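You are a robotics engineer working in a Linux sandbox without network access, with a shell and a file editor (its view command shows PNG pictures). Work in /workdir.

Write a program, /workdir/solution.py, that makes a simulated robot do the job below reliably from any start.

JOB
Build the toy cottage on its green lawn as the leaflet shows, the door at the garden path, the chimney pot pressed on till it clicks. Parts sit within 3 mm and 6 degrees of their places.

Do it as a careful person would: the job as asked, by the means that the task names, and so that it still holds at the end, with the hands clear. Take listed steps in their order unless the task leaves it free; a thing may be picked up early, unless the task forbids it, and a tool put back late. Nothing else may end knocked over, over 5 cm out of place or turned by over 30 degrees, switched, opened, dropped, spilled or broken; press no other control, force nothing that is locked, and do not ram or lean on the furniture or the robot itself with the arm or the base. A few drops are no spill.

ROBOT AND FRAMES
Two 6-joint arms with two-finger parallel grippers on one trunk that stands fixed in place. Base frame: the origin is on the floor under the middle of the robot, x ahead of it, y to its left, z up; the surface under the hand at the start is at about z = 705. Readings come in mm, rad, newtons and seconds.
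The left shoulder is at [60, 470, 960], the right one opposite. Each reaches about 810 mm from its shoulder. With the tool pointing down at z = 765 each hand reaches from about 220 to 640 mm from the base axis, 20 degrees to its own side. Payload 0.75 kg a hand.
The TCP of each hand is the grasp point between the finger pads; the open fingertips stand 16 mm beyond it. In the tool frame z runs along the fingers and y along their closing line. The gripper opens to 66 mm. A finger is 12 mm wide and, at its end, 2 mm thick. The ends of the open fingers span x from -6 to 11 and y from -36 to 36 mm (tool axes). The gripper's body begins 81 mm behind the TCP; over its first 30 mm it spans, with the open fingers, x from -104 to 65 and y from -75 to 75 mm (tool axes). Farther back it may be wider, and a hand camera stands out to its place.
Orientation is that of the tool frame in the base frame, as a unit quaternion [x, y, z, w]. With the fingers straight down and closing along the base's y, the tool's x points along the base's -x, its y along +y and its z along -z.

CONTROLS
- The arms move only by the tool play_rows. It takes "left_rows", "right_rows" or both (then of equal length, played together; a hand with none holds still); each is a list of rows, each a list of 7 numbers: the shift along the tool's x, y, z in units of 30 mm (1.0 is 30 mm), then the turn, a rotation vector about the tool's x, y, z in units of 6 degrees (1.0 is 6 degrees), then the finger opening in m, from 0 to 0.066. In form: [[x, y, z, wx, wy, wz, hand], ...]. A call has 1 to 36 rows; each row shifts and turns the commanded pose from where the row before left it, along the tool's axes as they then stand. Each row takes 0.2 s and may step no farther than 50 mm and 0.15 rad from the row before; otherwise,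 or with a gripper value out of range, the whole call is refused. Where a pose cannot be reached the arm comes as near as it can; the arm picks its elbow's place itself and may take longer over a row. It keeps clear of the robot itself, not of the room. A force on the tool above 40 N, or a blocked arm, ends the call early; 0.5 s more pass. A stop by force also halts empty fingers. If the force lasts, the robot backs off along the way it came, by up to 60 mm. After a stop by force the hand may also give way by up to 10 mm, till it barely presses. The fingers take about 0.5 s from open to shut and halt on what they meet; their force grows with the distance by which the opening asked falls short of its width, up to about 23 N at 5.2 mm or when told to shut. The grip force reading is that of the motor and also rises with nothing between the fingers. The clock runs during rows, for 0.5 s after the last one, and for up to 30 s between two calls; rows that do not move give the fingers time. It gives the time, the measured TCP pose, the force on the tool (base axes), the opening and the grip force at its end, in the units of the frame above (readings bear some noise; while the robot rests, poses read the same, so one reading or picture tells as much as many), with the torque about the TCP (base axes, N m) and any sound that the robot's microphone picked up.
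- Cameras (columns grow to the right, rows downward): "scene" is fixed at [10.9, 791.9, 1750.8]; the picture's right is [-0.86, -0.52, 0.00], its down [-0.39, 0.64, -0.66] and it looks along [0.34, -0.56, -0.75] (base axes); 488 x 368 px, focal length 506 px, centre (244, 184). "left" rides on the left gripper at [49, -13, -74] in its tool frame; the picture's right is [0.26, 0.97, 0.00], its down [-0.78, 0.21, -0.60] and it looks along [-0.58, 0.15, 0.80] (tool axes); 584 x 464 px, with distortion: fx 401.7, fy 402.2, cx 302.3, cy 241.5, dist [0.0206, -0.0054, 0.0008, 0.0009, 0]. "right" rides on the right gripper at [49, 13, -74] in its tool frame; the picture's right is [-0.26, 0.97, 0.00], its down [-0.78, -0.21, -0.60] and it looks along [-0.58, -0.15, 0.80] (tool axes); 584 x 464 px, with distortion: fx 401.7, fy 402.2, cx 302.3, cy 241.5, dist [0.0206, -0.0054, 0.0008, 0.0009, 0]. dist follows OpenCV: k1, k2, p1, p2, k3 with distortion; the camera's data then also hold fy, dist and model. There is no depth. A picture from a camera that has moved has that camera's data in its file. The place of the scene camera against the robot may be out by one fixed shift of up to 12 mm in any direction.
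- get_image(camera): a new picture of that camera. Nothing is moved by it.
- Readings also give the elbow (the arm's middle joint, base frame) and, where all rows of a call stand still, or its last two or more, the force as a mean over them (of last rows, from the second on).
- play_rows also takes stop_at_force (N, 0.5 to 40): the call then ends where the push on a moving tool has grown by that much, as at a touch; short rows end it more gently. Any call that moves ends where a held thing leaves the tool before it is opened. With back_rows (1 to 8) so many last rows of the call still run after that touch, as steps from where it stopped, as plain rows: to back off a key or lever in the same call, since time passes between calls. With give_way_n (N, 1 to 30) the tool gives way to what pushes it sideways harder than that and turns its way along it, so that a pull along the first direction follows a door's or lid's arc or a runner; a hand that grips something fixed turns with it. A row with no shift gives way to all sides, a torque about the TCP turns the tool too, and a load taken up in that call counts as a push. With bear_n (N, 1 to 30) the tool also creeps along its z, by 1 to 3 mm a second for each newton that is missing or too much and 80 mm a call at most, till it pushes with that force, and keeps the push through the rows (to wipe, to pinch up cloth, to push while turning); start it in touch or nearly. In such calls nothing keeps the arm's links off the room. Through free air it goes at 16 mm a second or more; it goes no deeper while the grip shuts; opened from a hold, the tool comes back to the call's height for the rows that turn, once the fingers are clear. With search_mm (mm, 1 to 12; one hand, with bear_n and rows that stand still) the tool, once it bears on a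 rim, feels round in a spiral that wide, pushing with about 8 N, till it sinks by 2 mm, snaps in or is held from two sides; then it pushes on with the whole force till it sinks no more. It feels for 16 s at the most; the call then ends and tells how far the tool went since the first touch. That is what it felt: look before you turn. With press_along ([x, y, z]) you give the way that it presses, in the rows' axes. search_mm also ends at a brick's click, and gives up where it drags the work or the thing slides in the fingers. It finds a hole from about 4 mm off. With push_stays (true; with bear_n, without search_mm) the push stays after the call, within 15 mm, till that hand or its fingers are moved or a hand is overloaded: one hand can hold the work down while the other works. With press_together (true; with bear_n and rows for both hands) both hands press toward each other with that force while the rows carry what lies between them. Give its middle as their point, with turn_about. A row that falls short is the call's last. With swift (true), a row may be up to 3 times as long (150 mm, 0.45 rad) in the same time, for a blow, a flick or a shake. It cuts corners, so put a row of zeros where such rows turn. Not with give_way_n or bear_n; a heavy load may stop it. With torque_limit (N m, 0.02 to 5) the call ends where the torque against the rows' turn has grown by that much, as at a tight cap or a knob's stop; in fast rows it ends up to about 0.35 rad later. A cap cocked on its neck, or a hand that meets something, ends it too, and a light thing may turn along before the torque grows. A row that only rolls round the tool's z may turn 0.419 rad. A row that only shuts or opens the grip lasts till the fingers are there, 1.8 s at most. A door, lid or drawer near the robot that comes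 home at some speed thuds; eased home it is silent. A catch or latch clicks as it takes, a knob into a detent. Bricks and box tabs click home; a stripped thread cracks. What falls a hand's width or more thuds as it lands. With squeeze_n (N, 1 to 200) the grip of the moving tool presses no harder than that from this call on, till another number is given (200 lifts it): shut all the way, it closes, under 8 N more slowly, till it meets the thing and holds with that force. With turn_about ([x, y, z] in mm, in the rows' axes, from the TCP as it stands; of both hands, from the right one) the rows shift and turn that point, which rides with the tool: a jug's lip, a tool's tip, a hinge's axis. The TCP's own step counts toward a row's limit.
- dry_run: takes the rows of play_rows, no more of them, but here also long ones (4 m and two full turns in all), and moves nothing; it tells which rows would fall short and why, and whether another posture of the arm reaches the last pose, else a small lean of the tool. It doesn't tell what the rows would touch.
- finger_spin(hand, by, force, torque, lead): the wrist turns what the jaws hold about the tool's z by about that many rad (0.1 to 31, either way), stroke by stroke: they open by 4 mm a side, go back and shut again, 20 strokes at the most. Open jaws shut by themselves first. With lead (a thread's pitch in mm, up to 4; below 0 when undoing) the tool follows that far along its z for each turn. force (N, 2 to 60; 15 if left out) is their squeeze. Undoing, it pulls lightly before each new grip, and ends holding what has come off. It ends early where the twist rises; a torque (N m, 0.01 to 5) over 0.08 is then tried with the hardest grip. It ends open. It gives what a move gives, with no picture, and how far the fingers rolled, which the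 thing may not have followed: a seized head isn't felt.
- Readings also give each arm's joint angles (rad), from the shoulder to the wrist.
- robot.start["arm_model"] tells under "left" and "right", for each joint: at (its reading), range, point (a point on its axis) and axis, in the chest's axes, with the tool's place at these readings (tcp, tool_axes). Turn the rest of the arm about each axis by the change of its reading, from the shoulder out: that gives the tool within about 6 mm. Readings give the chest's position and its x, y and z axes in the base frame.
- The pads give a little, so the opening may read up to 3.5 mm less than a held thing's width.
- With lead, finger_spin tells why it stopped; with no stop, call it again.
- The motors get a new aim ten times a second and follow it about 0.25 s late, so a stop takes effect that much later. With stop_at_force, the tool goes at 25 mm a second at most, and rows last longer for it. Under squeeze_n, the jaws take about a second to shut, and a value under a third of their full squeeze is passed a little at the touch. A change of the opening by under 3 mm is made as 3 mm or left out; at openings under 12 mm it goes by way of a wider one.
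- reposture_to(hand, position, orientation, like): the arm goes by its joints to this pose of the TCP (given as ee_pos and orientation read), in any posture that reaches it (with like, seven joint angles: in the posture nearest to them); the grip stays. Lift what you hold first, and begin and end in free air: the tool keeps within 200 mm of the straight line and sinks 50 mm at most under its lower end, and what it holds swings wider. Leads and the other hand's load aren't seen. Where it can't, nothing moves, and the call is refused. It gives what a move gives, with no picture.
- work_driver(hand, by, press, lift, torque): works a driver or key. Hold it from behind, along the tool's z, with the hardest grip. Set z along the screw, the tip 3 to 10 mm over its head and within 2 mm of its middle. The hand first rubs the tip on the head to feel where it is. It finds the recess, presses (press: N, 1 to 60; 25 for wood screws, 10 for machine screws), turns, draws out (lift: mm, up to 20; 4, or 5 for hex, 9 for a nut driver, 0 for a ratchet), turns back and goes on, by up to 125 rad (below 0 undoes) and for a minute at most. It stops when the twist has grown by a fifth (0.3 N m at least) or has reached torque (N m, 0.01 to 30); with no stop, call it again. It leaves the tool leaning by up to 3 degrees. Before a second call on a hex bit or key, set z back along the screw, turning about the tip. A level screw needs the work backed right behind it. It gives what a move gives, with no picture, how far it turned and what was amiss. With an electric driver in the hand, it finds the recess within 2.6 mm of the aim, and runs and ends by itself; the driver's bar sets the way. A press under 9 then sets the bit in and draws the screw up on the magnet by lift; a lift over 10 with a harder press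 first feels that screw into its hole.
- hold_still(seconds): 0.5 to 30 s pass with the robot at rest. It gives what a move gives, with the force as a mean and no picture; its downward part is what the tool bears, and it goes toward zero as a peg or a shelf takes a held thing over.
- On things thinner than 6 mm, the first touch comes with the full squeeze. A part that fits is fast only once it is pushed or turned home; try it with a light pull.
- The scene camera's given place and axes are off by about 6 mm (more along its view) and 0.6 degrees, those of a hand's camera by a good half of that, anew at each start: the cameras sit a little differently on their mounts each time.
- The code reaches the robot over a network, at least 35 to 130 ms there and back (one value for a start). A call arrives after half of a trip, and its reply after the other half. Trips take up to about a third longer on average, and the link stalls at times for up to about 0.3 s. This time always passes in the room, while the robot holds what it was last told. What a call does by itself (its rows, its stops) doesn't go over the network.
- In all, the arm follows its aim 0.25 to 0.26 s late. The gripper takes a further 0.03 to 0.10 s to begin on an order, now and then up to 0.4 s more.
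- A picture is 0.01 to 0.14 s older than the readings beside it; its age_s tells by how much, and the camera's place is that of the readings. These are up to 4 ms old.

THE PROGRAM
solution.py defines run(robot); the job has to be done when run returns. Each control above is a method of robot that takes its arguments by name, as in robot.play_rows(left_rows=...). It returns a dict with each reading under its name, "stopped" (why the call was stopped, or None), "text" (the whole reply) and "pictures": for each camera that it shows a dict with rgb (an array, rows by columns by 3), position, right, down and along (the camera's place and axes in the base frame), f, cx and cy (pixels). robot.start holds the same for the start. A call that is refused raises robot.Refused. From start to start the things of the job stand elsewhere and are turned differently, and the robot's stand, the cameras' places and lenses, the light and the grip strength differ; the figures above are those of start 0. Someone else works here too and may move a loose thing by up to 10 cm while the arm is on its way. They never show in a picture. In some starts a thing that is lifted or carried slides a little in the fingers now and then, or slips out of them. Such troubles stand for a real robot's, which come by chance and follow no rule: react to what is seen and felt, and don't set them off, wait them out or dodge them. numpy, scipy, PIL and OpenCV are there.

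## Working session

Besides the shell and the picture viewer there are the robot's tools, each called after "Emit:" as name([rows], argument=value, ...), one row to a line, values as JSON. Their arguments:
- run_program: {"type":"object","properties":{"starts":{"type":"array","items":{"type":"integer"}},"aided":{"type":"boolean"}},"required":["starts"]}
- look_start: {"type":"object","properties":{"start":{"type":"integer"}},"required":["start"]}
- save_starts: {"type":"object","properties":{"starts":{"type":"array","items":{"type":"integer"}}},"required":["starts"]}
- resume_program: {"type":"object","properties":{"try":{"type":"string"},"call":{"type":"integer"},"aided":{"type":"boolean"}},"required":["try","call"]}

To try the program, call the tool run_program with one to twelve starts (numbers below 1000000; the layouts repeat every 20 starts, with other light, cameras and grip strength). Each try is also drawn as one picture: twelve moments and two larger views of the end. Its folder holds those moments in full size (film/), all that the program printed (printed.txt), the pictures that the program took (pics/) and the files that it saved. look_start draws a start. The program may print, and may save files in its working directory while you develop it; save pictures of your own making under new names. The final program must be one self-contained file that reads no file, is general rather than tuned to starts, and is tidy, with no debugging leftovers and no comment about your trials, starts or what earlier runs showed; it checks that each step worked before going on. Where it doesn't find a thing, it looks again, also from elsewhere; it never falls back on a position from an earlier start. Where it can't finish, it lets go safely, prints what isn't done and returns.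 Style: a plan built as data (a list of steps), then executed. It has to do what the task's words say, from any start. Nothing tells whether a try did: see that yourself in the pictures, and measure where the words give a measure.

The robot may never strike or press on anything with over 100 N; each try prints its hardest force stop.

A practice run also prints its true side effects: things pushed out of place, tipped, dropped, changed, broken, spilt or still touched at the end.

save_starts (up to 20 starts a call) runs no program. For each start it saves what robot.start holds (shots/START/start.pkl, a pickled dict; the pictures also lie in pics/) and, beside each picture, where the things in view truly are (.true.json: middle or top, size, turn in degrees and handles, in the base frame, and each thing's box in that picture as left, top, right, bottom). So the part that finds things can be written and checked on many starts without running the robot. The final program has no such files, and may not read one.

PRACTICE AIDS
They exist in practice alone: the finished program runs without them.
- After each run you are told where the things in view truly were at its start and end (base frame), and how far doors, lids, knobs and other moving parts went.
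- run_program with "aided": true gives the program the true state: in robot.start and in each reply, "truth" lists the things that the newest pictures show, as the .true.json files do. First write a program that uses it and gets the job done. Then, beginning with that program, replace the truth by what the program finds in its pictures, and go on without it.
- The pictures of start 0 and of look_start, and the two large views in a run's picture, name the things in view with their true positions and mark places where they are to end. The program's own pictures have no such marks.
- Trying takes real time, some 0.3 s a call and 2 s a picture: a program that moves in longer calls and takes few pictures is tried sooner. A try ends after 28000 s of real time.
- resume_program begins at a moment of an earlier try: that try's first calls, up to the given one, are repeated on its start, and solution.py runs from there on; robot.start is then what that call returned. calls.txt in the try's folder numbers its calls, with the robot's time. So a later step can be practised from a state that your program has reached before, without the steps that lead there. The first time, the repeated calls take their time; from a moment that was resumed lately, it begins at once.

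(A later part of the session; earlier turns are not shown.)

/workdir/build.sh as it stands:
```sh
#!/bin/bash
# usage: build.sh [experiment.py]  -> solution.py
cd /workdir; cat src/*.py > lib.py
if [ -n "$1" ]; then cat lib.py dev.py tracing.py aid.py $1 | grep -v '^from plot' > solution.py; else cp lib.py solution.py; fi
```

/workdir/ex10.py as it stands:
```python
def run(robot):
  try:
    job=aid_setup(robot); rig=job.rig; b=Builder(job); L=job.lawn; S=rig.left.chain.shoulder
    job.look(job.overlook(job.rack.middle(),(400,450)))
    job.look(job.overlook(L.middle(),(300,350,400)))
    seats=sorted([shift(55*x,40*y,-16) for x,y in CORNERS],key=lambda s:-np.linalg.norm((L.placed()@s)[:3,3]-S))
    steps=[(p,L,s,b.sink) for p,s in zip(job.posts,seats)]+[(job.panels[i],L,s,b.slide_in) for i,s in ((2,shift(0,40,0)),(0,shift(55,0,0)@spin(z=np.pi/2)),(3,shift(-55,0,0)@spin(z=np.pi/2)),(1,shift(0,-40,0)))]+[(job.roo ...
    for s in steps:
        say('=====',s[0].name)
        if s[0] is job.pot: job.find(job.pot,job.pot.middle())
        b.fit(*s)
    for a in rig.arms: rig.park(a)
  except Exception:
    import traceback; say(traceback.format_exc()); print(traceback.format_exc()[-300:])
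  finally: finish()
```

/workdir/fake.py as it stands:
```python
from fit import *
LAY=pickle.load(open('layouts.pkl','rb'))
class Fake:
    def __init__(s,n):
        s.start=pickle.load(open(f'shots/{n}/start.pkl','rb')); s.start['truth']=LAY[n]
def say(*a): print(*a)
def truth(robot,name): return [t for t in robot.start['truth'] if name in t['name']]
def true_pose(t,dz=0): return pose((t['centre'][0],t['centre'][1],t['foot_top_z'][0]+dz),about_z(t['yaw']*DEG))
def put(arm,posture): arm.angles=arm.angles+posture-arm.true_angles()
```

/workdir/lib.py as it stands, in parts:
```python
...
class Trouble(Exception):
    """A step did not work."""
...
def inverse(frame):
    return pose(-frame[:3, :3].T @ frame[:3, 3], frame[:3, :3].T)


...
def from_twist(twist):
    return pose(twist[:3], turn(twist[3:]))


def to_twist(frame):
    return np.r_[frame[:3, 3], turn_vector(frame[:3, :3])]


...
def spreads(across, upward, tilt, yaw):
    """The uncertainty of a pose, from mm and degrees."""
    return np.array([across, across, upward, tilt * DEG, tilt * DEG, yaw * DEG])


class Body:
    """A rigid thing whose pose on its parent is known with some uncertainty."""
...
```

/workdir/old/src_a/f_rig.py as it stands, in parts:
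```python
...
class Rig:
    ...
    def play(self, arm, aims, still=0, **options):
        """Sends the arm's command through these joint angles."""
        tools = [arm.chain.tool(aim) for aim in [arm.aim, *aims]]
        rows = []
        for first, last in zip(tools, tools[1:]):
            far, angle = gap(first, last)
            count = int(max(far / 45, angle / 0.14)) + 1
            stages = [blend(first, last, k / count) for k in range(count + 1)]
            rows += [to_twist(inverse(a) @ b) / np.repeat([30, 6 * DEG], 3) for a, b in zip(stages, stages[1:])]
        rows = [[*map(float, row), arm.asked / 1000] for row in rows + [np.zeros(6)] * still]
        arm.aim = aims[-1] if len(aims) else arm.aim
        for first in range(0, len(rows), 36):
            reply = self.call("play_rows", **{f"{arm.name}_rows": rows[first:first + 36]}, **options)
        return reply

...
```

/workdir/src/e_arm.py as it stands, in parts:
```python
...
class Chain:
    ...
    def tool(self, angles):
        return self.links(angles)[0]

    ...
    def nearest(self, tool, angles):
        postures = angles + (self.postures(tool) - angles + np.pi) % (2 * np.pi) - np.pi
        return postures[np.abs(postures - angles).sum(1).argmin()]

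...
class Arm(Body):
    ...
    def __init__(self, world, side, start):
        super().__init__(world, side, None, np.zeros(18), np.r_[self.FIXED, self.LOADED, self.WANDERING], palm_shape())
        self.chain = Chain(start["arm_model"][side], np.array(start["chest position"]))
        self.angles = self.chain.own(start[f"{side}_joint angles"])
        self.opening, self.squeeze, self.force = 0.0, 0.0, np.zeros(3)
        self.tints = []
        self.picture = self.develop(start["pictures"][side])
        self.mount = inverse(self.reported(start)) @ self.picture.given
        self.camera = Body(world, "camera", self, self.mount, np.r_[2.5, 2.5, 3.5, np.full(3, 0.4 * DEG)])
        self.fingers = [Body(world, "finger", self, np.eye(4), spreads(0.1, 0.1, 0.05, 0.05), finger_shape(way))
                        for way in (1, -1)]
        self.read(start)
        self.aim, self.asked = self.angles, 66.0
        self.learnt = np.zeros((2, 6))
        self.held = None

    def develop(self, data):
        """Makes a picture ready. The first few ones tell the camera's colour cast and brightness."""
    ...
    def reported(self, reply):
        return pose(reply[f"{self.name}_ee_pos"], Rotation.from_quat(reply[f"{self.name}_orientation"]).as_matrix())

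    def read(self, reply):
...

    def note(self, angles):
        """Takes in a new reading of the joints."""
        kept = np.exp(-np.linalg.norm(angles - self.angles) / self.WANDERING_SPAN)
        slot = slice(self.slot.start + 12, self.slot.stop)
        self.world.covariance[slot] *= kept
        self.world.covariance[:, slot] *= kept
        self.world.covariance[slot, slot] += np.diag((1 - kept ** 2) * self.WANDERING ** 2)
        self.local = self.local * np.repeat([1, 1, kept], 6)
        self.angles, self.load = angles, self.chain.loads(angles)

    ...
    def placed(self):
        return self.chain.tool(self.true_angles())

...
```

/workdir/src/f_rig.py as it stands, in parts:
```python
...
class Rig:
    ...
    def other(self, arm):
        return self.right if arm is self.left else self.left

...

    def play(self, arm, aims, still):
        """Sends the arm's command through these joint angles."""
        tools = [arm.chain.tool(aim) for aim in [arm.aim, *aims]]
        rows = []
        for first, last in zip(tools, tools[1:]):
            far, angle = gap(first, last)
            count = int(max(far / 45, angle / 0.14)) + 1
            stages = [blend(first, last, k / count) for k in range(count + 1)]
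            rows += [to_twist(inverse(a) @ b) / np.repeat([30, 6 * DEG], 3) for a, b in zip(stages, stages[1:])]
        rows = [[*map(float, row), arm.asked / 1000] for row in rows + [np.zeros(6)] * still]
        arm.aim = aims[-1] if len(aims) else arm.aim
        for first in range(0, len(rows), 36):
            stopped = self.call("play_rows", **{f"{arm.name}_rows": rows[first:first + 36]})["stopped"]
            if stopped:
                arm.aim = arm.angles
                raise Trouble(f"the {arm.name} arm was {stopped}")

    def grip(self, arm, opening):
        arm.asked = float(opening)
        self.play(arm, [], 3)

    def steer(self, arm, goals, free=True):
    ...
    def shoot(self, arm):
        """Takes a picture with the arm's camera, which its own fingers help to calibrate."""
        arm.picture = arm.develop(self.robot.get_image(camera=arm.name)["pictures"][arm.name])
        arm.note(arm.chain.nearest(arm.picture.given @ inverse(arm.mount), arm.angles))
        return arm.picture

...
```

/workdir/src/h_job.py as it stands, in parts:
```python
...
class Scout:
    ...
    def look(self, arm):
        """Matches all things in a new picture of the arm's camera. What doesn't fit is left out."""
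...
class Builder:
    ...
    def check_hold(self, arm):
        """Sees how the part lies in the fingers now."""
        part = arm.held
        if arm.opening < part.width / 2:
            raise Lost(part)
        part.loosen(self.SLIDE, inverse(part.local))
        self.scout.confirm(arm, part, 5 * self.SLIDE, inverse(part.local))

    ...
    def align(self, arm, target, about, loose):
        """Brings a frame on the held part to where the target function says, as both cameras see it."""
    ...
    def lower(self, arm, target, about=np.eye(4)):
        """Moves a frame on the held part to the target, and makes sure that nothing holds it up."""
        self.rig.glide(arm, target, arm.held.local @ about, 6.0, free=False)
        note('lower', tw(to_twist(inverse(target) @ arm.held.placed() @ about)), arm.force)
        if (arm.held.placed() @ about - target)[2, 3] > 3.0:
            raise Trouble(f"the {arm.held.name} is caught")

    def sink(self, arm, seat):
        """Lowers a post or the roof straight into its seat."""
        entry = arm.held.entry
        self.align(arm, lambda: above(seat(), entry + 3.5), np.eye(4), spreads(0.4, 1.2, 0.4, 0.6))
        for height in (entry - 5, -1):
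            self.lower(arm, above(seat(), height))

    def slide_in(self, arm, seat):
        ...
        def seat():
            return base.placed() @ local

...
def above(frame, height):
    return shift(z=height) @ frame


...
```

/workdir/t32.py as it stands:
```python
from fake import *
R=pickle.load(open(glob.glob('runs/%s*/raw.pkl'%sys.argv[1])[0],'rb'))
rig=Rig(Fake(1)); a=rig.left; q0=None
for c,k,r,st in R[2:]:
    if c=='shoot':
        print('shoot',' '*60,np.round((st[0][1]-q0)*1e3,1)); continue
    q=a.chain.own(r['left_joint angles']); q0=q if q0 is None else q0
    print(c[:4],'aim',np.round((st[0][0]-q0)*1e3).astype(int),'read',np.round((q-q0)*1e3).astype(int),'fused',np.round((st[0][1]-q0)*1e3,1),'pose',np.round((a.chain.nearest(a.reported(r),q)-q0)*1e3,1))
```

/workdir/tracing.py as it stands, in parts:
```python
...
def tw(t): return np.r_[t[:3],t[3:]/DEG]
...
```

```bash
cd /workdir && sed -i 's/for c,k,r,st in R\[2:\]:/for c,k,r,st in R[1:]:/' t32.py && python3 t32.py 017; cat runs/017*/pics/00[1-5]*.json | head -5
```

```text
repo aim [-484 -632  253   -2  386  209] read [0 0 0 0 0 0] fused [-1.2 -0.3  0.  -0.3 -0.1  0.1] pose [-1.5 -1.1  1.3  0.  -1.7  0. ]
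shoot                                                              [-1.1  0.9  0.5  0.1 -2.4  0.3]
hold aim [  1  -2 -17   3   0  -9] read [ 0  5 -7  0 -1  0] fused [-0.3  4.7 -6.5 -0.2 -0.7  0.1] pose [-0.1  4.  -5.4 -1.  -1.8  1.3]
shoot                                                              [-0.7  3.1 -4.4 -0.2 -2.5 -0. ]
play aim [  1  -2 -17   3   0  -9] read [ 0  5 -7  0 -1  0] fused [-0.3  4.6 -6.8  0.  -1.2  0.1] pose [-0.3  2.9 -3.8  0.1 -4.9  0.5]
play aim [  1  17   1   3 -31  -9] read [  0  22   0   0 -27  -2] fused [ -0.2  22.2   0.6   0.1 -27.   -1.8] pose [ -0.2  21.    3.    0.1 -29.8  -1.3]
shoot                                                              [  0.1  20.8   2.6  -0.4 -28.   -2. ]
hold aim [  1  17   1   3 -31  -9] read [  1  22   2   0 -27  -3] fused [  0.3  22.4   1.8  -0.3 -27.3  -2.9] pose [  0.4  22.6   1.6  -1.  -27.4  -2. ]
shoot                                                              [  0.3  21.2   3.4  -0.4 -28.5  -1.9]
play aim [  1  17   1   3 -31  -9] read [  1  22   2   0 -27  -3] fused [  0.7  22.8   2.3  -0.1 -27.3  -2.8] pose [  1.   22.5   3.4  -1.  -29.1  -1.4]
play aim [  7  17   1   3 -31  -9] read [  7  24   2   0 -27  -3] fused [  5.5  24.7   2.2  -0.5 -27.3  -3.1] pose [  5.1  24.3   3.2   0.  -28.9  -4.1]
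play aim [ 10  17   1   3 -31  -9] read [ 10  26   2   0 -27  -3] fused [  9.4  25.9   1.9   0.1 -27.1  -2.9] pose [  9.   25.7   2.3   1.  -27.5  -3.3]
play aim [ 13  17   1   3 -31  -9] read [ 14  28   2   0 -27  -2] fused [ 13.7  28.3   2.1  -0.1 -27.1  -1.9] pose [ 13.7  28.2   2.4  -0.1 -27.5  -1.8]
play aim [  1  17   1   3 -31  -9] read [  7  28   4   0 -31  -5] fused [  5.8  28.    3.8  -0.2 -31.5  -4.8] pose [  5.5  27.1   5.6   0.  -34.1  -4.4]
play aim [ -5  17   1   3 -31  -9] read [  0  28   4   0 -29  -5] fused [ -0.5  28.    4.3  -0.3 -28.8  -5.2] pose [ -0.7  27.6   5.1  -0.2 -29.6  -6. ]
play aim [ -8  17   1   3 -31  -9] read [ -4  29   4   0 -27  -5] fused [ -3.6  28.6   3.5   0.1 -27.5  -4.9] pose [ -3.4  27.8   5.1  -0.2 -29.8  -4.4]
play aim [-11  17   1   3 -31  -9] read [ -6  29   4   0 -27  -7] fused [ -5.8  28.9   3.6   0.  -27.6  -7. ] pose [ -5.7  28.    5.6  -0.2 -30.5  -6.6]
play aim [  1  17   1   3 -31  -9] read [  0  29   4   0 -27  -7] fused [  0.   29.    3.4  -0.1 -27.7  -7.1] pose [  0.1  28.3   4.9  -0.2 -30.2  -7.2]
play aim [  1  42   1   3 -31  -9] read [  1  47   4   0 -29  -7] fused [  0.8  46.9   3.9  -0.1 -29.2  -6.9] pose [  1.1  46.5   4.6  -0.8 -30.2  -5.8]
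play aim [  1  55   1   3 -31  -9] read [  1  61   4   0 -31  -7] fused [  1.1  61.2   3.8  -0.1 -31.1  -6.8] pose [  1.5  61.6   3.2  -1.2 -30.5  -5.1]
play aim [  1  67   1   3 -31  -9] read [  1  73   4   0 -31  -7] fused [  0.9  73.    4.   -0.4 -31.   -6.8] pose [  1.8  73.    4.1  -2.7 -31.2  -4.1]
play aim [  1  17   1   3 -31  -9] read [  1  64   2   2 -24  -9] fused [  1.2  64.7   2.7   2.4 -24.1  -8.7] pose [  1.2  63.7   4.8   2.7 -26.9  -7.7]
play aim [  1  -8   1   3 -31  -9] read [  1  36   2   3 -24  -9] fused [  1.   36.    1.5   3.5 -24.5  -8.8] pose [  0.6  35.7   2.1   4.8 -25.7  -9.3]
play aim [  1 -20   1   3 -31  -9] read [  1  24   2   0 -24  -7] fused [  1.   24.    1.3   0.5 -24.5  -6.5] pose [  0.9  24.1   1.3   1.  -24.9  -5.1]
play aim [  1 -33   1   3 -31  -9] read [  1  14   2   3 -24  -7] fused [  1.   13.2   1.3   2.9 -24.1  -7.2] pose [  0.7  13.4   0.6   3.4 -23.4  -8.4]
play aim [  1  17   1   3 -31  -9] read [  1  21   2   2 -29  -7] fused [  1.1  21.3   2.2   2.  -29.2  -7.1] pose [  1.   20.7   3.5   2.3 -30.9  -7.5]
play aim [  1  17   9   3 -31  -9] read [  1  22  13   2 -31  -7] fused [  0.9  22.2  12.9   2.  -31.1  -7.1] pose [  0.5  22.3  12.8   3.  -31.   -8.5]
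play aim [  1  17  13   3 -31  -9] read [  1  24  14   2 -31  -7] fused [  0.9  23.7  14.1   2.  -31.3  -7.1] pose [  0.5  22.1  17.1   3.  -35.1  -8.5]
play aim [  1  17  17   3 -31  -9] read [  1  24  16   2 -29  -7] fused [  1.3  23.7  15.7   1.8 -29.3  -7. ] pose [  1.8  23.2  16.6   0.7 -30.5  -5.9]
play aim [  1  17   1   3 -31  -9] read [  1  26  13   2 -29  -7] fused [  0.9  24.9  12.3   1.9 -29.3  -7.1] pose [  0.9  24.   13.6   1.8 -30.9  -7.4]
play aim [  1  17  -7   3 -31  -9] read [  1  26   4   2 -27  -7] fused [  1.3  25.7   3.3   1.9 -27.6  -7. ] pose [  1.6  25.4   4.    1.  -29.   -6.2]
play aim [  1  17 -11   3 -31  -9] read [  1  28  -7   2 -27  -7] fused [  0.9  27.6  -6.3   1.9 -26.6  -7.1] pose [  0.7  26.3  -4.    2.3 -29.   -7.8]
play aim [  1  17 -15   3 -31  -9] read [  1  29 -12   2 -24  -7] fused [  0.7  28.3 -11.6   1.7 -23.7  -7.1] pose [  0.8  27.   -9.5   1.3 -26.   -7.2]
play aim [  1  17   1   3 -31  -9] read [  1  29   4   2 -31  -7] fused [  1.3  28.5   3.2   1.9 -31.3  -7. ] pose [  1.6  28.7   2.6   1.  -30.9  -6.2]
play aim [  1  17   1   3 -23  -9] read [  1  29   4   2 -31  -7] fused [  1.3  28.7   3.4   1.9 -31.4  -7. ] pose [  1.6  28.7   3.5   1.  -31.8  -6.2]
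play aim [  1  17   1   3 -19  -9] read [  1  29   4   2 -19  -7] fused [  0.9  28.9   4.    2.  -19.1  -7.1] pose [  0.6  28.4   4.9   2.6 -20.3  -8.2]
play aim [  1  17   1   3 -15  -9] read [  1  29   4   2 -19  -7] fused [  0.9  29.    4.    2.  -19.2  -7.1] pose [  0.6  28.5   5.    2.6 -20.6  -8.2]
play aim [  1  17   1   3 -31  -9] read [  1  29   4   2 -27  -7] fused [  0.9  29.1   4.1   1.7 -27.2  -7.1] pose [  1.2  28.5   5.4   0.8 -29.   -6.5]
play aim [  1  17   1   3 -39  -9] read [  1  29   4   2 -33  -7] fused [  1.   29.2   4.    1.8 -33.   -7.1] pose [  1.3  29.4   3.8   1.  -32.7  -6.5]
play aim [  1  17   1   3 -43  -9] read [  1  29   4   2 -33  -7] fused [  1.   29.1   4.1   2.  -33.4  -7.1] pose [  0.9  27.9   6.5   2.2 -36.6  -7.6]
play aim [  1  17   1   3 -47  -9] read [  1  29   4   2 -36  -7] fused [  0.8  29.6   3.5   1.7 -36.7  -7.1] pose [  1.   29.8   3.3   1.2 -37.2  -7. ]
play aim [  1  17   1   3 -31  -9] read [  1  29   4   2 -34  -7] fused [  0.8  29.6   3.7   1.9 -34.6  -7.1] pose [  0.6  29.4   4.5   2.2 -36.1  -7.9]
play aim [  1  43  10   3 -63  -9] read [  1  47  11   2 -62  -7] fused [  0.9  47.2  11.1   1.8 -62.1  -7.1] pose [  1.1  47.1  11.4   1.2 -62.5  -6.9]
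shoot                                                              [  1.1  46.   12.4   1.1 -63.   -7.2]
hold aim [  1  43  10   3 -63  -9] read [  1  48  11   2 -62  -7] fused [  1.1  48.   11.3   1.5 -62.   -7.5] pose [  1.1  47.   13.1   1.2 -64.2  -8.7]
shoot                                                              [  1.3  46.3  13.1   1.1 -63.2  -7.2]
play aim [  1  43  10   3 -63  -9] read [  1  48  13   2 -62  -7] fused [  1.2  47.7  12.5   1.6 -62.6  -7.4] pose [  1.3  46.8  14.3   1.2 -65.1  -8.6]
play aim [  1  25   8   2 -64  -7] read [  1  48  13   2 -61  -7] fused [  1.1  47.8  12.5   1.4 -61.3  -7.4] pose [  1.6  47.7  12.6   0.  -61.7  -7.7]
shoot                                                              [  1.6  46.8  13.9   0.7 -62.   -6.6]
hold aim [  1  25   8   2 -64  -7] read [  1  48  11   2 -61  -7] fused [  1.1  48.   11.4   1.4 -60.7  -7.4] pose [  1.6  47.7  11.8   0.  -60.9  -7.7]
shoot                                                              [  1.5  46.7  13.    0.6 -61.6  -6.8]
play aim [  1  25   8   2 -64  -7] read [  1  48  11   0 -61  -7] fused [  1.4  47.7  11.1  -0.2 -61.   -7.2] pose [  1.8  46.9  12.4  -1.  -62.6  -6.9]
play aim [  7  25   8   2 -64  -7] read [  5  48  11   0 -61  -5] fused [  5.5  47.4  10.9   0.2 -61.   -4.7] pose [  6.   47.   11.6  -1.  -61.8  -2.6]
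play aim [ 10  25   8   2 -64  -7] read [ 10  48  11   0 -61  -5] fused [  9.7  47.6  10.9  -0.1 -61.1  -4.8] pose [ 10.   47.2  11.6  -1.  -62.   -3.1]
play aim [ 13  25   8   2 -64  -7] read [ 14  47  11   0 -61  -3] fused [ 13.8  47.4  11.3  -0.4 -61.1  -3.2] pose [ 14.   47.   12.3  -1.  -62.5  -3.5]
play aim [  1  25   8   2 -64  -7] read [  7  48   9   0 -61  -3] fused [  6.4  47.6   9.9  -0.3 -60.3  -2.9] pose [  6.5  46.8  11.1  -1.  -61.1  -2.1]
play aim [ -5  25   8   2 -64  -7] read [  0  48   9   0 -61  -3] fused [  0.2  47.8   9.3  -0.1 -60.6  -2.9] pose [  0.5  47.8   9.3  -1.  -60.3  -1.8]
play aim [ -8  25   8   2 -64  -7] read [ -4  48   9   0 -59  -3] fused [ -4.4  47.7   9.1  -0.3 -59.   -3.1] pose [ -4.2  47.   10.3  -1.  -60.5  -2.8]
play aim [-11  25   8   2 -64  -7] read [ -6  48   9   0 -59  -5] fused [ -6.4  47.7   8.2  -0.1 -59.7  -4.5] pose [ -5.7  47.2   9.1  -2.  -61.4  -1.1]
play aim [  1  25   8   2 -64  -7] read [  0  47   9   0 -59  -5] fused [ -0.4  47.2   9.   -0.1 -59.4  -4.6] pose [  0.3  46.2  11.   -2.  -62.2  -1.5]
play aim [  1  50   8   2 -64  -7] read [  0  57   9   0 -61  -5] fused [ -0.8  57.3   9.1  -0.2 -61.   -4.7] pose [ -0.4  57.6   8.7  -1.3 -60.6  -2.6]
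play aim [  1  62   8   2 -64  -7] read [  0  68   9   0 -61  -5] fused [ -0.3  67.9   8.8  -0.1 -61.4  -5.2] pose [ -0.6  67.1  10.4   0.5 -63.7  -6.4]
play aim [  1  75   8   2 -64  -7] read [  0  80   9   0 -64  -5] fused [  0.1  79.7   9.2  -0.2 -63.7  -5.1] pose [  0.4  79.6   9.3  -1.  -63.5  -4.5]
play aim [  1  25   8   2 -64  -7] read [  0  71  11   2 -64  -5] fused [ -0.1  70.8  10.6   2.  -64.5  -4.8] pose [  0.1  70.2  11.9   1.6 -66.5  -3.7]
play aim [  1   0   8   2 -64  -7] read [  0  40  11   3 -64  -7] fused [ -0.1  40.1  10.7   3.5 -64.3  -6.5] pose [ -0.1  40.1  10.7   3.7 -64.7  -5. ]
play aim [  1 -13   8   2 -64  -7] read [  0  31  11   2 -62  -9] fused [ -0.3  30.6  10.5   1.9 -62.3  -8.9] pose [ -0.3  30.2  11.1   1.9 -63.3  -8.7]
play aim [  1 -25   8   2 -64  -7] read [  0  17  11   3 -62  -7] fused [ -0.7  16.4  11.1   2.6 -61.9  -7.1] pose [ -0.8  15.6  12.4   2.3 -63.4  -7.5]
play aim [  1  25   8   2 -64  -7] read [  0  24  18   3 -66  -7] fused [ -0.2  23.6  17.3   2.8 -66.5  -7. ] pose [  0.1  23.3  18.    2.  -67.7  -6.5]
play aim [  1  25  16   2 -64  -7] read [  0  29  23   2 -68  -7] fused [ -0.   29.   22.5   2.2 -68.1  -6.9] pose [ -0.2  29.8  21.    2.7 -66.4  -7.1]
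play aim [  1  25  20   2 -64  -7] read [  0  33  23   2 -61  -7] fused [  0.   32.4  22.8   2.1 -61.1  -6.9] pose [ -0.1  31.8  23.7   2.4 -62.2  -6.8]
play aim [  1  25  24   2 -64  -7] read [  0  33  23   2 -61  -7] fused [  0.   32.7  22.9   2.  -60.7  -6.9] pose [  0.4  33.2  21.8   1.2 -59.1  -5.7]
play aim [  1  25   8   2 -64  -7] read [  0  34  23   2 -64  -7] fused [ -0.1  34.2  23.1   2.1 -64.   -6.9] pose [ -0.2  34.2  23.2   2.4 -64.1  -7. ]
play aim [  1  25   0   2 -64  -7] read [  0  36   7   2 -61  -7] fused [  0.3  35.8   7.3   2.  -61.   -6.8] pose [  0.9  34.8   9.1   0.6 -63.1  -4.9]
play aim [  1  25  -4   2 -64  -7] read [  0  36   2   2 -61  -7] fused [  0.3  36.7   1.6   2.  -61.7  -6.8] pose [  0.8  37.    1.5   0.8 -62.2  -5.1]
play aim [  1  25  -8   2 -64  -7] read [  0  38   0   2 -64  -7] fused [  0.1  37.5  -0.1   1.9 -64.2  -6.9] pose [  0.5  36.5   1.6   1.  -66.4  -5.5]
play aim [  1  25   8   2 -64  -7] read [  0  38  11   2 -66  -7] fused [ -0.1  37.4  10.6   1.9 -66.4  -7.3] pose [ -0.5  36.4  12.4   2.9 -68.9  -9.5]
play aim [  1  25   8   2 -56  -7] read [  0  38  11   2 -66  -7] fused [  0.1  37.7  11.3   1.4 -65.7  -7.2] pose [  0.8  37.5  11.5  -0.5 -65.7  -6.2]
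play aim [  1  25   8   2 -52  -7] read [  1  38  11   2 -52  -7] fused [  0.6  37.9  11.7   1.8 -51.6  -7.2] pose [  0.3  37.4  12.5   2.2 -52.1  -8.2]
play aim [  1  25   8   2 -48  -7] read [  1  38  11   2 -52  -7] fused [  0.6  37.9  11.7   1.8 -51.6  -7.2] pose [  0.3  37.4  12.5   2.2 -52.1  -8.2]
play aim [  1  25   8   2 -64  -7] read [  1  38  11   2 -54  -7] fused [  0.7  38.   11.5   1.7 -53.6  -7.1] pose [  0.8  37.8  11.8   1.2 -53.6  -7.1]
play aim [  1  25   8   2 -72  -7] read [  1  38  11   0 -68  -7] fused [  0.8  37.9  10.9   0.1 -68.   -6.9] pose [  0.6  37.8  11.    0.7 -68.1  -7.1]
play aim [  1  25   8   2 -76  -7] read [  1  38  11   0 -68  -7] fused [  0.9  37.9  10.8   0.2 -68.1  -6.9] pose [  0.7  38.   10.6   0.7 -67.9  -7. ]
play aim [  1  25   8   2 -80  -7] read [  1  38  11   0 -71  -7] fused [  0.7  38.3  10.7   0.1 -71.6  -6.9] pose [  0.3  37.9  11.7   0.8 -73.4  -7.4]
play aim [  1  25   8   2 -64  -7] read [  1  38  11   0 -66  -7] fused [  0.7  38.4  10.5   0.1 -66.8  -6.9] pose [  0.4  38.   11.5   0.7 -68.8  -7.3]
{"position": [321.4, 361.9, 1091.7], "right": [-0.2543, 0.9671, 0.0054], "down": [0.7806, 0.202, 0.5914], "along": [0.5709, 0.1546, -0.8064], "f": 401.7, "cx": 302.3, "cy": 241.5, "fy": 402.2, "dist": [0.0206, -0.0054, 0.0008, 0.0009, 0], "model": "radial", "age_s": 0.047}{"position": [342.0, 165.6, 908.7], "right": [0.421, 0.9071, -0.0004], "down": [0.7281, -0.3378, 0.5965], "along": [0.5409, -0.2515, -0.8027], "f": 401.7, "cx": 302.3, "cy": 241.5, "fy": 402.2, "dist": [0.0206, -0.0054, 0.0008, 0.0009, 0], "model": "radial", "age_s": 0.05}
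```

```bash
cd /workdir && python3 - <<'EOF'
def sub(path, a, b, n=1):
    s=open(path).read(); assert a in s, (path,a); open(path,'w').write(s.replace(a,b,n))
sub('src/e_arm.py','''        self.mount = inverse(self.reported(start)) @ self.picture.given
        self.camera = Body(world, "camera", self, self.mount, np.r_''','''        self.mounts = [inverse(self.reported(start)) @ self.picture.given]
        self.camera = Body(world, "camera", self, self.mounts[0], np.r_''')
sub('src/e_arm.py','''    def note(self, angles):''','''    def expose(self, data):
        """Takes in a new picture, whose camera place tells where the joints have crept since the last reading."""
        self.picture = self.develop(data)
        self.mounts.append(inverse(self.chain.tool(self.angles)) @ self.picture.given)
        first = self.mounts[0]
        mount = first @ from_twist(np.median([to_twist(inverse(first) @ mount) for mount in self.mounts[-15:]], 0))
        self.note(self.chain.nearest(self.picture.given @ inverse(mount), self.angles))

    def note(self, angles):''')
sub('src/f_rig.py','''        """Takes a picture with the arm's camera, which its own fingers help to calibrate."""
        arm.picture = arm.develop(self.robot.get_image(camera=arm.name)["pictures"][arm.name])
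        arm.note(arm.chain.nearest(arm.picture.given @ inverse(arm.mount), arm.angles))
''','''        arm.expose(self.robot.get_image(camera=arm.name)["pictures"][arm.name])
''')
sub('src/f_rig.py','def play(self, arm, aims, still):','def play(self, arm, aims, still, **options):')
sub('src/f_rig.py','rows[first:first + 36]})','rows[first:first + 36]}, **options)')
sub('src/f_rig.py','''    def grip(self, arm, opening):
        arm.asked = float(opening)
        self.play(arm, [], 3)
''','''    def grip(self, arm, opening, newtons=200):
        arm.asked = float(opening)
        self.play(arm, [], 3, squeeze_n=newtons)
''')
sub('src/h_job.py','''    def sink(self, arm, seat):
        """Lowers a post or the roof straight into its seat."""
        entry = arm.held.entry
        self.align(arm, lambda: above(seat(), entry + 3.5), np.eye(4), spreads(0.4, 1.2, 0.4, 0.6))
        for height in (entry - 5, -1):
            self.lower(arm, above(seat(), height))
''','''    def plant(self, arm, seat):
        """Lowers a post into its socket in a soft grip, which lets the socket's bevel lead it."""
        post = arm.held
        self.align(arm, lambda: above(seat(), post.entry + 3.5), np.eye(4), spreads(0.5, 1.2, 0.5, 0.6))
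        self.rig.grip(arm, 0, 2.5)
        self.lower(arm, above(seat(), post.entry - 7))
        self.check_hold(arm)
        self.scout.look(self.rig.other(arm))
        miss = to_twist(inverse(seat()) @ post.placed())
        note('planted', tw(miss))
        if miss[2] > post.entry - 3.5:
            raise Trouble("the post is caught")
        self.lower(arm, above(seat(), -1))

    def sink(self, arm, seat):
        """Lowers the roof straight onto the posts."""
        entry = arm.held.entry
        self.align(arm, lambda: above(seat(), entry + 3.5), np.eye(4), spreads(0.5, 1.2, 0.4, 0.4))
        for height in (entry - 5, -1):
            self.lower(arm, above(seat(), height))
''')
EOF
sed -i 's/(p,L,s,b.sink) for p,s/(p,L,s,b.plant) for p,s/; s/; print(traceback.format_exc()\[-300:\])//' ex10.py; ./build.sh ex10.py
cat > tr.sh <<'EOF'
#!/bin/bash
for d in /workdir/runs/$1*; do echo "#### $d"; grep -v '^  match\|^  File\|^    \|^   spot' $d/trace.txt | cut -c1-${2:-170}; done
EOF
chmod +x tr.sh
```

```text
(no output)
```

Emit:
run_program(starts=[1,4], aided=true)

```text
start 1: the program ran to its end; ended at 73 s after 66 calls; force stops 0; side effects: cottage post is still touched; picture: runs/018_start1/film.png
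truly, at the start (base frame, mm): cottage lawn middle [355.0, 84.0, 716.0], turned -83.0 degrees; grooved corner post middle [253.0, 271.0, 760.0], turned -93.0 degrees; grooved corner post middle [305.0, 268.0, 760.0], turned -93.0 degrees; grooved corner post middle [357.0, 266.0, 760.0], turned -93.0 degrees; grooved corner post middle [409.0, 263.0, 760.0], turned -93.0 degrees; cottage blue window panel middle [365.0, 406.0, 748.0], turned -93.0 degrees; cottage short side panel middle [257.0, 411.0, 748.0], turned -93.0 degrees; cottage short side panel middle [419.0, 403.0, 748.0], turned -93.0 degrees; cottage yellow door panel middle [311.0, 408.0, 748.0], turned -93.0 degrees; cottage roof middle [305.0, -269.0, 752.0], turned 138.0 degrees; chimney pot middle [347.0, -426.0, 714.0], turned 89.0 degrees; wooden play tray middle [336.0, 362.0, 716.0], turned -93.0 degrees; blue stacking ring middle [535.0, -170.0, 714.0], turned -90.0 degrees; wooden play tray middle [314.0, -242.0, 712.0], turned -88.0 degrees; green stacking ring middle [615.0, -115.0, 714.0], turned -90.0 degrees; leaflet middle [655.0, 186.0, 838.0], turned -87.0 degrees
truly, at the end (base frame, mm): cottage lawn middle [355.0, 84.0, 716.0], turned -83.0 degrees; grooved corner post middle [401.0, 34.0, 760.0], turned -83.0 degrees; grooved corner post middle [322.0, 24.0, 774.0], turned -83.0 degrees; grooved corner post middle [357.0, 266.0, 760.0], turned -93.0 degrees; grooved corner post middle [409.0, 263.0, 760.0], turned -93.0 degrees; cottage blue window panel middle [365.0, 406.0, 748.0], turned -93.0 degrees; cottage short side panel middle [257.0, 411.0, 748.0], turned -93.0 degrees; cottage short side panel middle [419.0, 403.0, 748.0], turned -93.0 degrees; cottage yellow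 door panel middle [311.0, 408.0, 748.0], turned -93.0 degrees; cottage roof middle [305.0, -269.0, 752.0], turned 138.0 degrees; wooden play tray middle [314.0, -242.0, 712.0], turned -88.0 degrees; blue stacking ring middle [535.0, -170.0, 714.0], turned -90.0 degrees; red cube block middle [580.0, -240.0, 721.0], turned -90.0 degrees; green stacking ring middle [615.0, -115.0, 714.0], turned -90.0 degrees; blue cylinder block middle [558.0, -293.0, 724.0], turned -73.0 degrees; yellow triangle block middle [585.0, -343.0, 724.0], turned -56.0 degrees

start 4: the program ran to its end; ended at 304 s after 286 calls; force stops 0; side effects: cottage side is still touched; picture: runs/018_start4/film.png
truly, at the start (base frame, mm): cottage lawn middle [346.0, -18.0, 716.0], turned 109.0 degrees; grooved corner post middle [297.0, 200.0, 760.0], turned -95.0 degrees; grooved corner post middle [349.0, 196.0, 760.0], turned -95.0 degrees; grooved corner post middle [401.0, 192.0, 760.0], turned -95.0 degrees; grooved corner post middle [452.0, 188.0, 760.0], turned -95.0 degrees; cottage blue window panel middle [413.0, 331.0, 748.0], turned -95.0 degrees; cottage short side panel middle [305.0, 340.0, 748.0], turned -95.0 degrees; cottage short side panel middle [467.0, 327.0, 748.0], turned -95.0 degrees; cottage yellow door panel middle [359.0, 336.0, 748.0], turned -95.0 degrees; cottage roof middle [415.0, -283.0, 752.0], turned -79.0 degrees; chimney pot middle [298.0, -302.0, 720.0], turned -56.0 degrees; wooden play tray middle [382.0, 289.0, 716.0], turned -95.0 degrees; leaflet middle [693.0, 143.0, 838.0], turned -86.0 degrees; wooden play tray middle [394.0, -307.0, 712.0], turned -93.0 degrees; teal fish ball middle [778.0, 534.0, 756.0], turned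 -90.0 degrees
truly, at the end (base frame, mm): cottage lawn middle [346.0, -18.0, 716.0], turned 109.0 degrees; grooved corner post middle [402.0, -57.0, 760.0], turned 19.0 degrees; grooved corner post middle [326.0, -83.0, 760.0], turned -71.0 degrees; grooved corner post middle [365.0, 47.0, 760.0], turned -71.0 degrees; grooved corner post middle [289.0, 21.0, 760.0], turned -160.0 degrees; cottage blue window panel middle [308.0, -31.0, 765.0], turned -71.0 degrees; cottage short side panel middle [327.0, 34.0, 765.0], turned -160.0 degrees; cottage short side panel middle [390.0, 4.0, 930.0], turned 95.0 degrees; cottage yellow door panel middle [359.0, 336.0, 748.0], turned -95.0 degrees; cottage roof middle [415.0, -283.0, 752.0], turned -79.0 degrees; chimney pot middle [298.0, -302.0, 720.0], turned -56.0 degrees; wooden play tray middle [382.0, 289.0, 716.0], turned -95.0 degrees; blue stacking ring middle [585.0, -220.0, 714.0], turned -90.0 degrees; wooden play tray middle [394.0, -307.0, 712.0], turned -93.0 degrees; leaflet middle [693.0, 143.0, 838.0], turned -86.0 degrees; green stacking ring middle [665.0, -165.0, 714.0], turned -90.0 degrees
truly, parts that move: left birch drawer slides from 0 (shut) to 304 (open) mm: 0 at the start, 0 to 0 on the way, 0 at the end; top grey drawer slides from 0 (shut) to 296 (open) mm: 0 at the start, 0 to 0 on the way, 0 at the end
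```

```bash
cd /workdir && ./tr.sh 018
```

```text
#### /workdir/runs/018_start1
===== post
pickup left 0.2 [ -4.2   0.   93.  180.   -0.    0. ]
put left 0.2 [ -3.69   0.11  92.32 179.67  -0.01   0.05]
align 0 [ 0.12  0.64 18.09  0.27  0.34  0.35]
align 1 [0.72 0.66 1.55 0.03 0.21 0.07]
lower [-2.48 -0.5  -2.18 -0.11  0.44  0.03] [-10.7  13.7   1.5]
planted [-0.35 -0.19  6.25 -0.07 -0.94  0.21]
lower [ 1.01  0.78  0.96  0.06 -0.26  0.22] [-9.1 12.3  1.9]
SEATED post [ 0.08  0.16 -0.78  0.03  0.21  0.58] [0.48 0.25 0.39 0.23 0.34 0.63]
===== post
pickup left 0.1 [   0.      4.2    93.    127.28 -127.28   -0.  ]
put left 0.1 [   0.14    4.1    92.45  127.01 -127.34   -0.37]
align 0 [ 1.43  1.52 18.42  0.12  0.    0.06]
align 1 [0.16 0.01 0.54 0.21 0.01 0.08]
lower [ 3.18  0.64  3.77  0.37 -0.49 -0.1 ] [ 2.5 -2.4  5.9]
Traceback (most recent call last):
<run_path>.Trouble: the post is caught

cpu 5.221651334000001
#### /workdir/runs/018_start4
===== post
pickup left 0.7 [   0.      7.09   90.6   114.04 -114.04   24.24]
put left 0.3 [   7.66   -0.12   89.49   -0.04 -156.07   -0.03]
align 0 [ 0.38  0.77 16.92  0.04  0.81  0.12]
align 1 [0.13 0.38 0.58 0.13 0.13 0.1 ]
lower [-0.18  0.38 -0.57  0.11  0.02 -0.05] [ 2.1 -0.7  4.8]
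planted [ 0.03 -0.38  8.4  -1.06  0.15 -0.06]
lower [-0.28 -0.63  0.31 -0.2  -0.1   0.09] [-10.1  15.    3.2]
SEATED post [-0.29 -0.07 -0.34 -0.02 -0.08  0.27] [0.29 0.46 0.36 0.3  0.22 0.53]
===== post
pickup left 0.4 [  1.83   0.    93.85   0.   164.     0.  ]
put left 0.2 [  -1.43    0.11   94.36 -177.81   -0.51   25.19]
align 0 [ 1.32  1.39 17.9   0.21  0.26  0.4 ]
align 1 [0.   1.19 1.59 0.17 0.25 0.03]
lower [-0.27  0.03 -1.16  0.1   0.2  -0.18] [-0.6  3.6  3.6]
planted [ 0.44 -0.34  8.34  0.11 -0.68 -0.09]
lower [ 0.1  -0.01  0.66 -0.05 -0.09  0.09] [-10.   18.3   2. ]
SEATED post [ 0.17  0.03 -0.53  0.32  0.19  0.16] [0.41 0.28 0.33 0.21 0.3  0.63]
===== post
pickup left 0.1 [   0.      4.2    93.    127.28 -127.28   -0.  ]
put left 0.1 [ -0.19  -4.91  91.34 127.45 126.99   1.05]
align 0 [ 0.97  0.55 21.11  0.45  0.01  0.29]
align 1 [0.74 0.45 1.33 0.05 0.11 0.09]
lower [-2.57 -1.75 -1.03 -0.15  0.2  -0.06] [-5.9  7.6  2.8]
planted [-3.08  3.4   8.68  2.9   0.08 -0.11]
lower [ 0.32 -0.61  1.64  0.2  -0.01 -0.29] [-11.5  12.9   4.3]
SEATED post [-0.38 -0.07  0.4  -0.    0.23  0.51] [0.28 0.45 0.48 0.33 0.23 0.68]
===== post
pickup left 0.1 [  4.2   0.   93.    0.  180.    0. ]
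put left 0.1 [   0.13    4.01   92.79  127.4  -127.09    0.13]
align 0 [ 3.49  2.01 21.44  0.35  0.06  0.45]
align 1 [1.07 1.18 0.11 0.14 0.17 0.04]
lower [-0.59  0.31  1.36  0.01  0.01 -0.06] [-0.7 -1.5  5.3]
planted [ 0.88  0.12 10.13  0.07 -0.56 -0.04]
lower [-0.05  0.44  1.96  0.23  0.18  0.  ] [0.5 1.4 3.6]
SEATED post [ 0.68 -0.14  0.03 -0.05  0.1   0.76] [0.37 0.32 0.27 0.24 0.28 0.69]
===== blue panel
pickup left 0.3 [  2.91   0.    76.5    0.   172.     0.  ]
put left 0.2 [ -2.93   0.01  76.09 179.44  -0.01 -12.83]
align 0 [ 2.96  0.84 17.12  0.04  4.18  0.64]
align 1 [1.02 0.59 1.11 0.05 0.02 0.2 ]
lower [-0.44 -0.34 -1.12  0.05  0.1   0.04] [ 2.8 -2.8  4.8]
lower [ 0.9  -0.4  -1.88  0.01 -0.02 -0.1 ] [  9.9 -20.9  -1.5]
lower [-0.69 -0.16 -1.39 -0.05 -0.01 -0.16] [-9.2 18.6 -1.1]
lower [-1.01  0.05 -1.47 -0.07  0.09 -0.1 ] [-8.8 17.8 -1.3]
lower [-0.39  0.1  -1.94  0.04  0.06 -0.11] [ 1.8 -5.6  4.6]
lower [ 1.4  -0.25 -0.63 -0.05 -0.27 -0.11] [ 1.2 -2.8  5. ]
lower [ 0.56  0.38 -0.5   0.01 -0.03  0.1 ] [-0.7 -3.9  5. ]
lower [ 0.49 -0.6   1.2  -0.14 -0.14 -0.33] [ 1.9 -3.1  9.3]
SEATED blue panel [ 0.13 -0.06 -0.49  0.07  0.03 -0.25] [0.45 0.5  0.35 0.4  0.5  0.22]
===== white panel
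pickup left 0.2 [  4.2   0.   76.    0.  180.    0. ]
put left 0.2 [   4.1    -0.01   75.89   -0.05 -179.75    0.05]
align 0 [ 3.76  1.78 19.38  0.59  6.04  0.19]
align 1 [1.75 0.14 0.91 0.06 0.02 0.01]
align 2 [0.88 0.03 0.68 0.12 0.31 0.24]
lower [ 1.01 -0.77 -2.07 -0.26 -0.14  0.07] [-1.3  4.6  3.2]
lower [-1.24 -0.3  -1.6   0.03 -0.02  0.25] [  9.3 -14.6  -3.2]
lower [-0.95 -0.34  0.15 -0.09  0.26 -0.06] [-10.1  15.9  -1.6]
lower [-0.84 -1.59 -1.96 -0.5   0.04  0.19] [-4.4  6.8  2.2]
lower [-0.91 -0.93  0.24 -0.18  0.04  0.22] [ 0.  -1.9  5.7]
lower [-0.62 -0.03  0.61 -0.12  0.04  0.09] [ 1.8 -3.2  5. ]
lower [ 0.23 -0.34 -0.07 -0.23 -0.1  -0.05] [ 0.6 -3.2  4.8]
lower [-0.12  0.27  1.49 -0.25  0.02  0.02] [-0.7  3.   8.6]
SEATED white panel [-0.08 -0.46  0.16 -0.13 -0.14  0.27] [0.51 0.18 0.31 0.16 0.51 0.26]
===== white panel
pickup left 2.6 [  27.88   -0.     76.14 -164.44    0.     73.21]
relay 0.3 [-14.52   0.    74.49 178.25  -0.    25.05] [ 0.93  0.31  1.6   0.15  0.59 -0.84] [array([-0.91,  0.2 ,  1.67, -0.16,  0.64, -2.27])]
put right 0.8 [  15.18    0.17   72.58    0.15 -165.81   -0.2 ]
Traceback (most recent call last):
<run_path>.Trouble: the left arm finds no place to look from

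cpu 20.678594175
```

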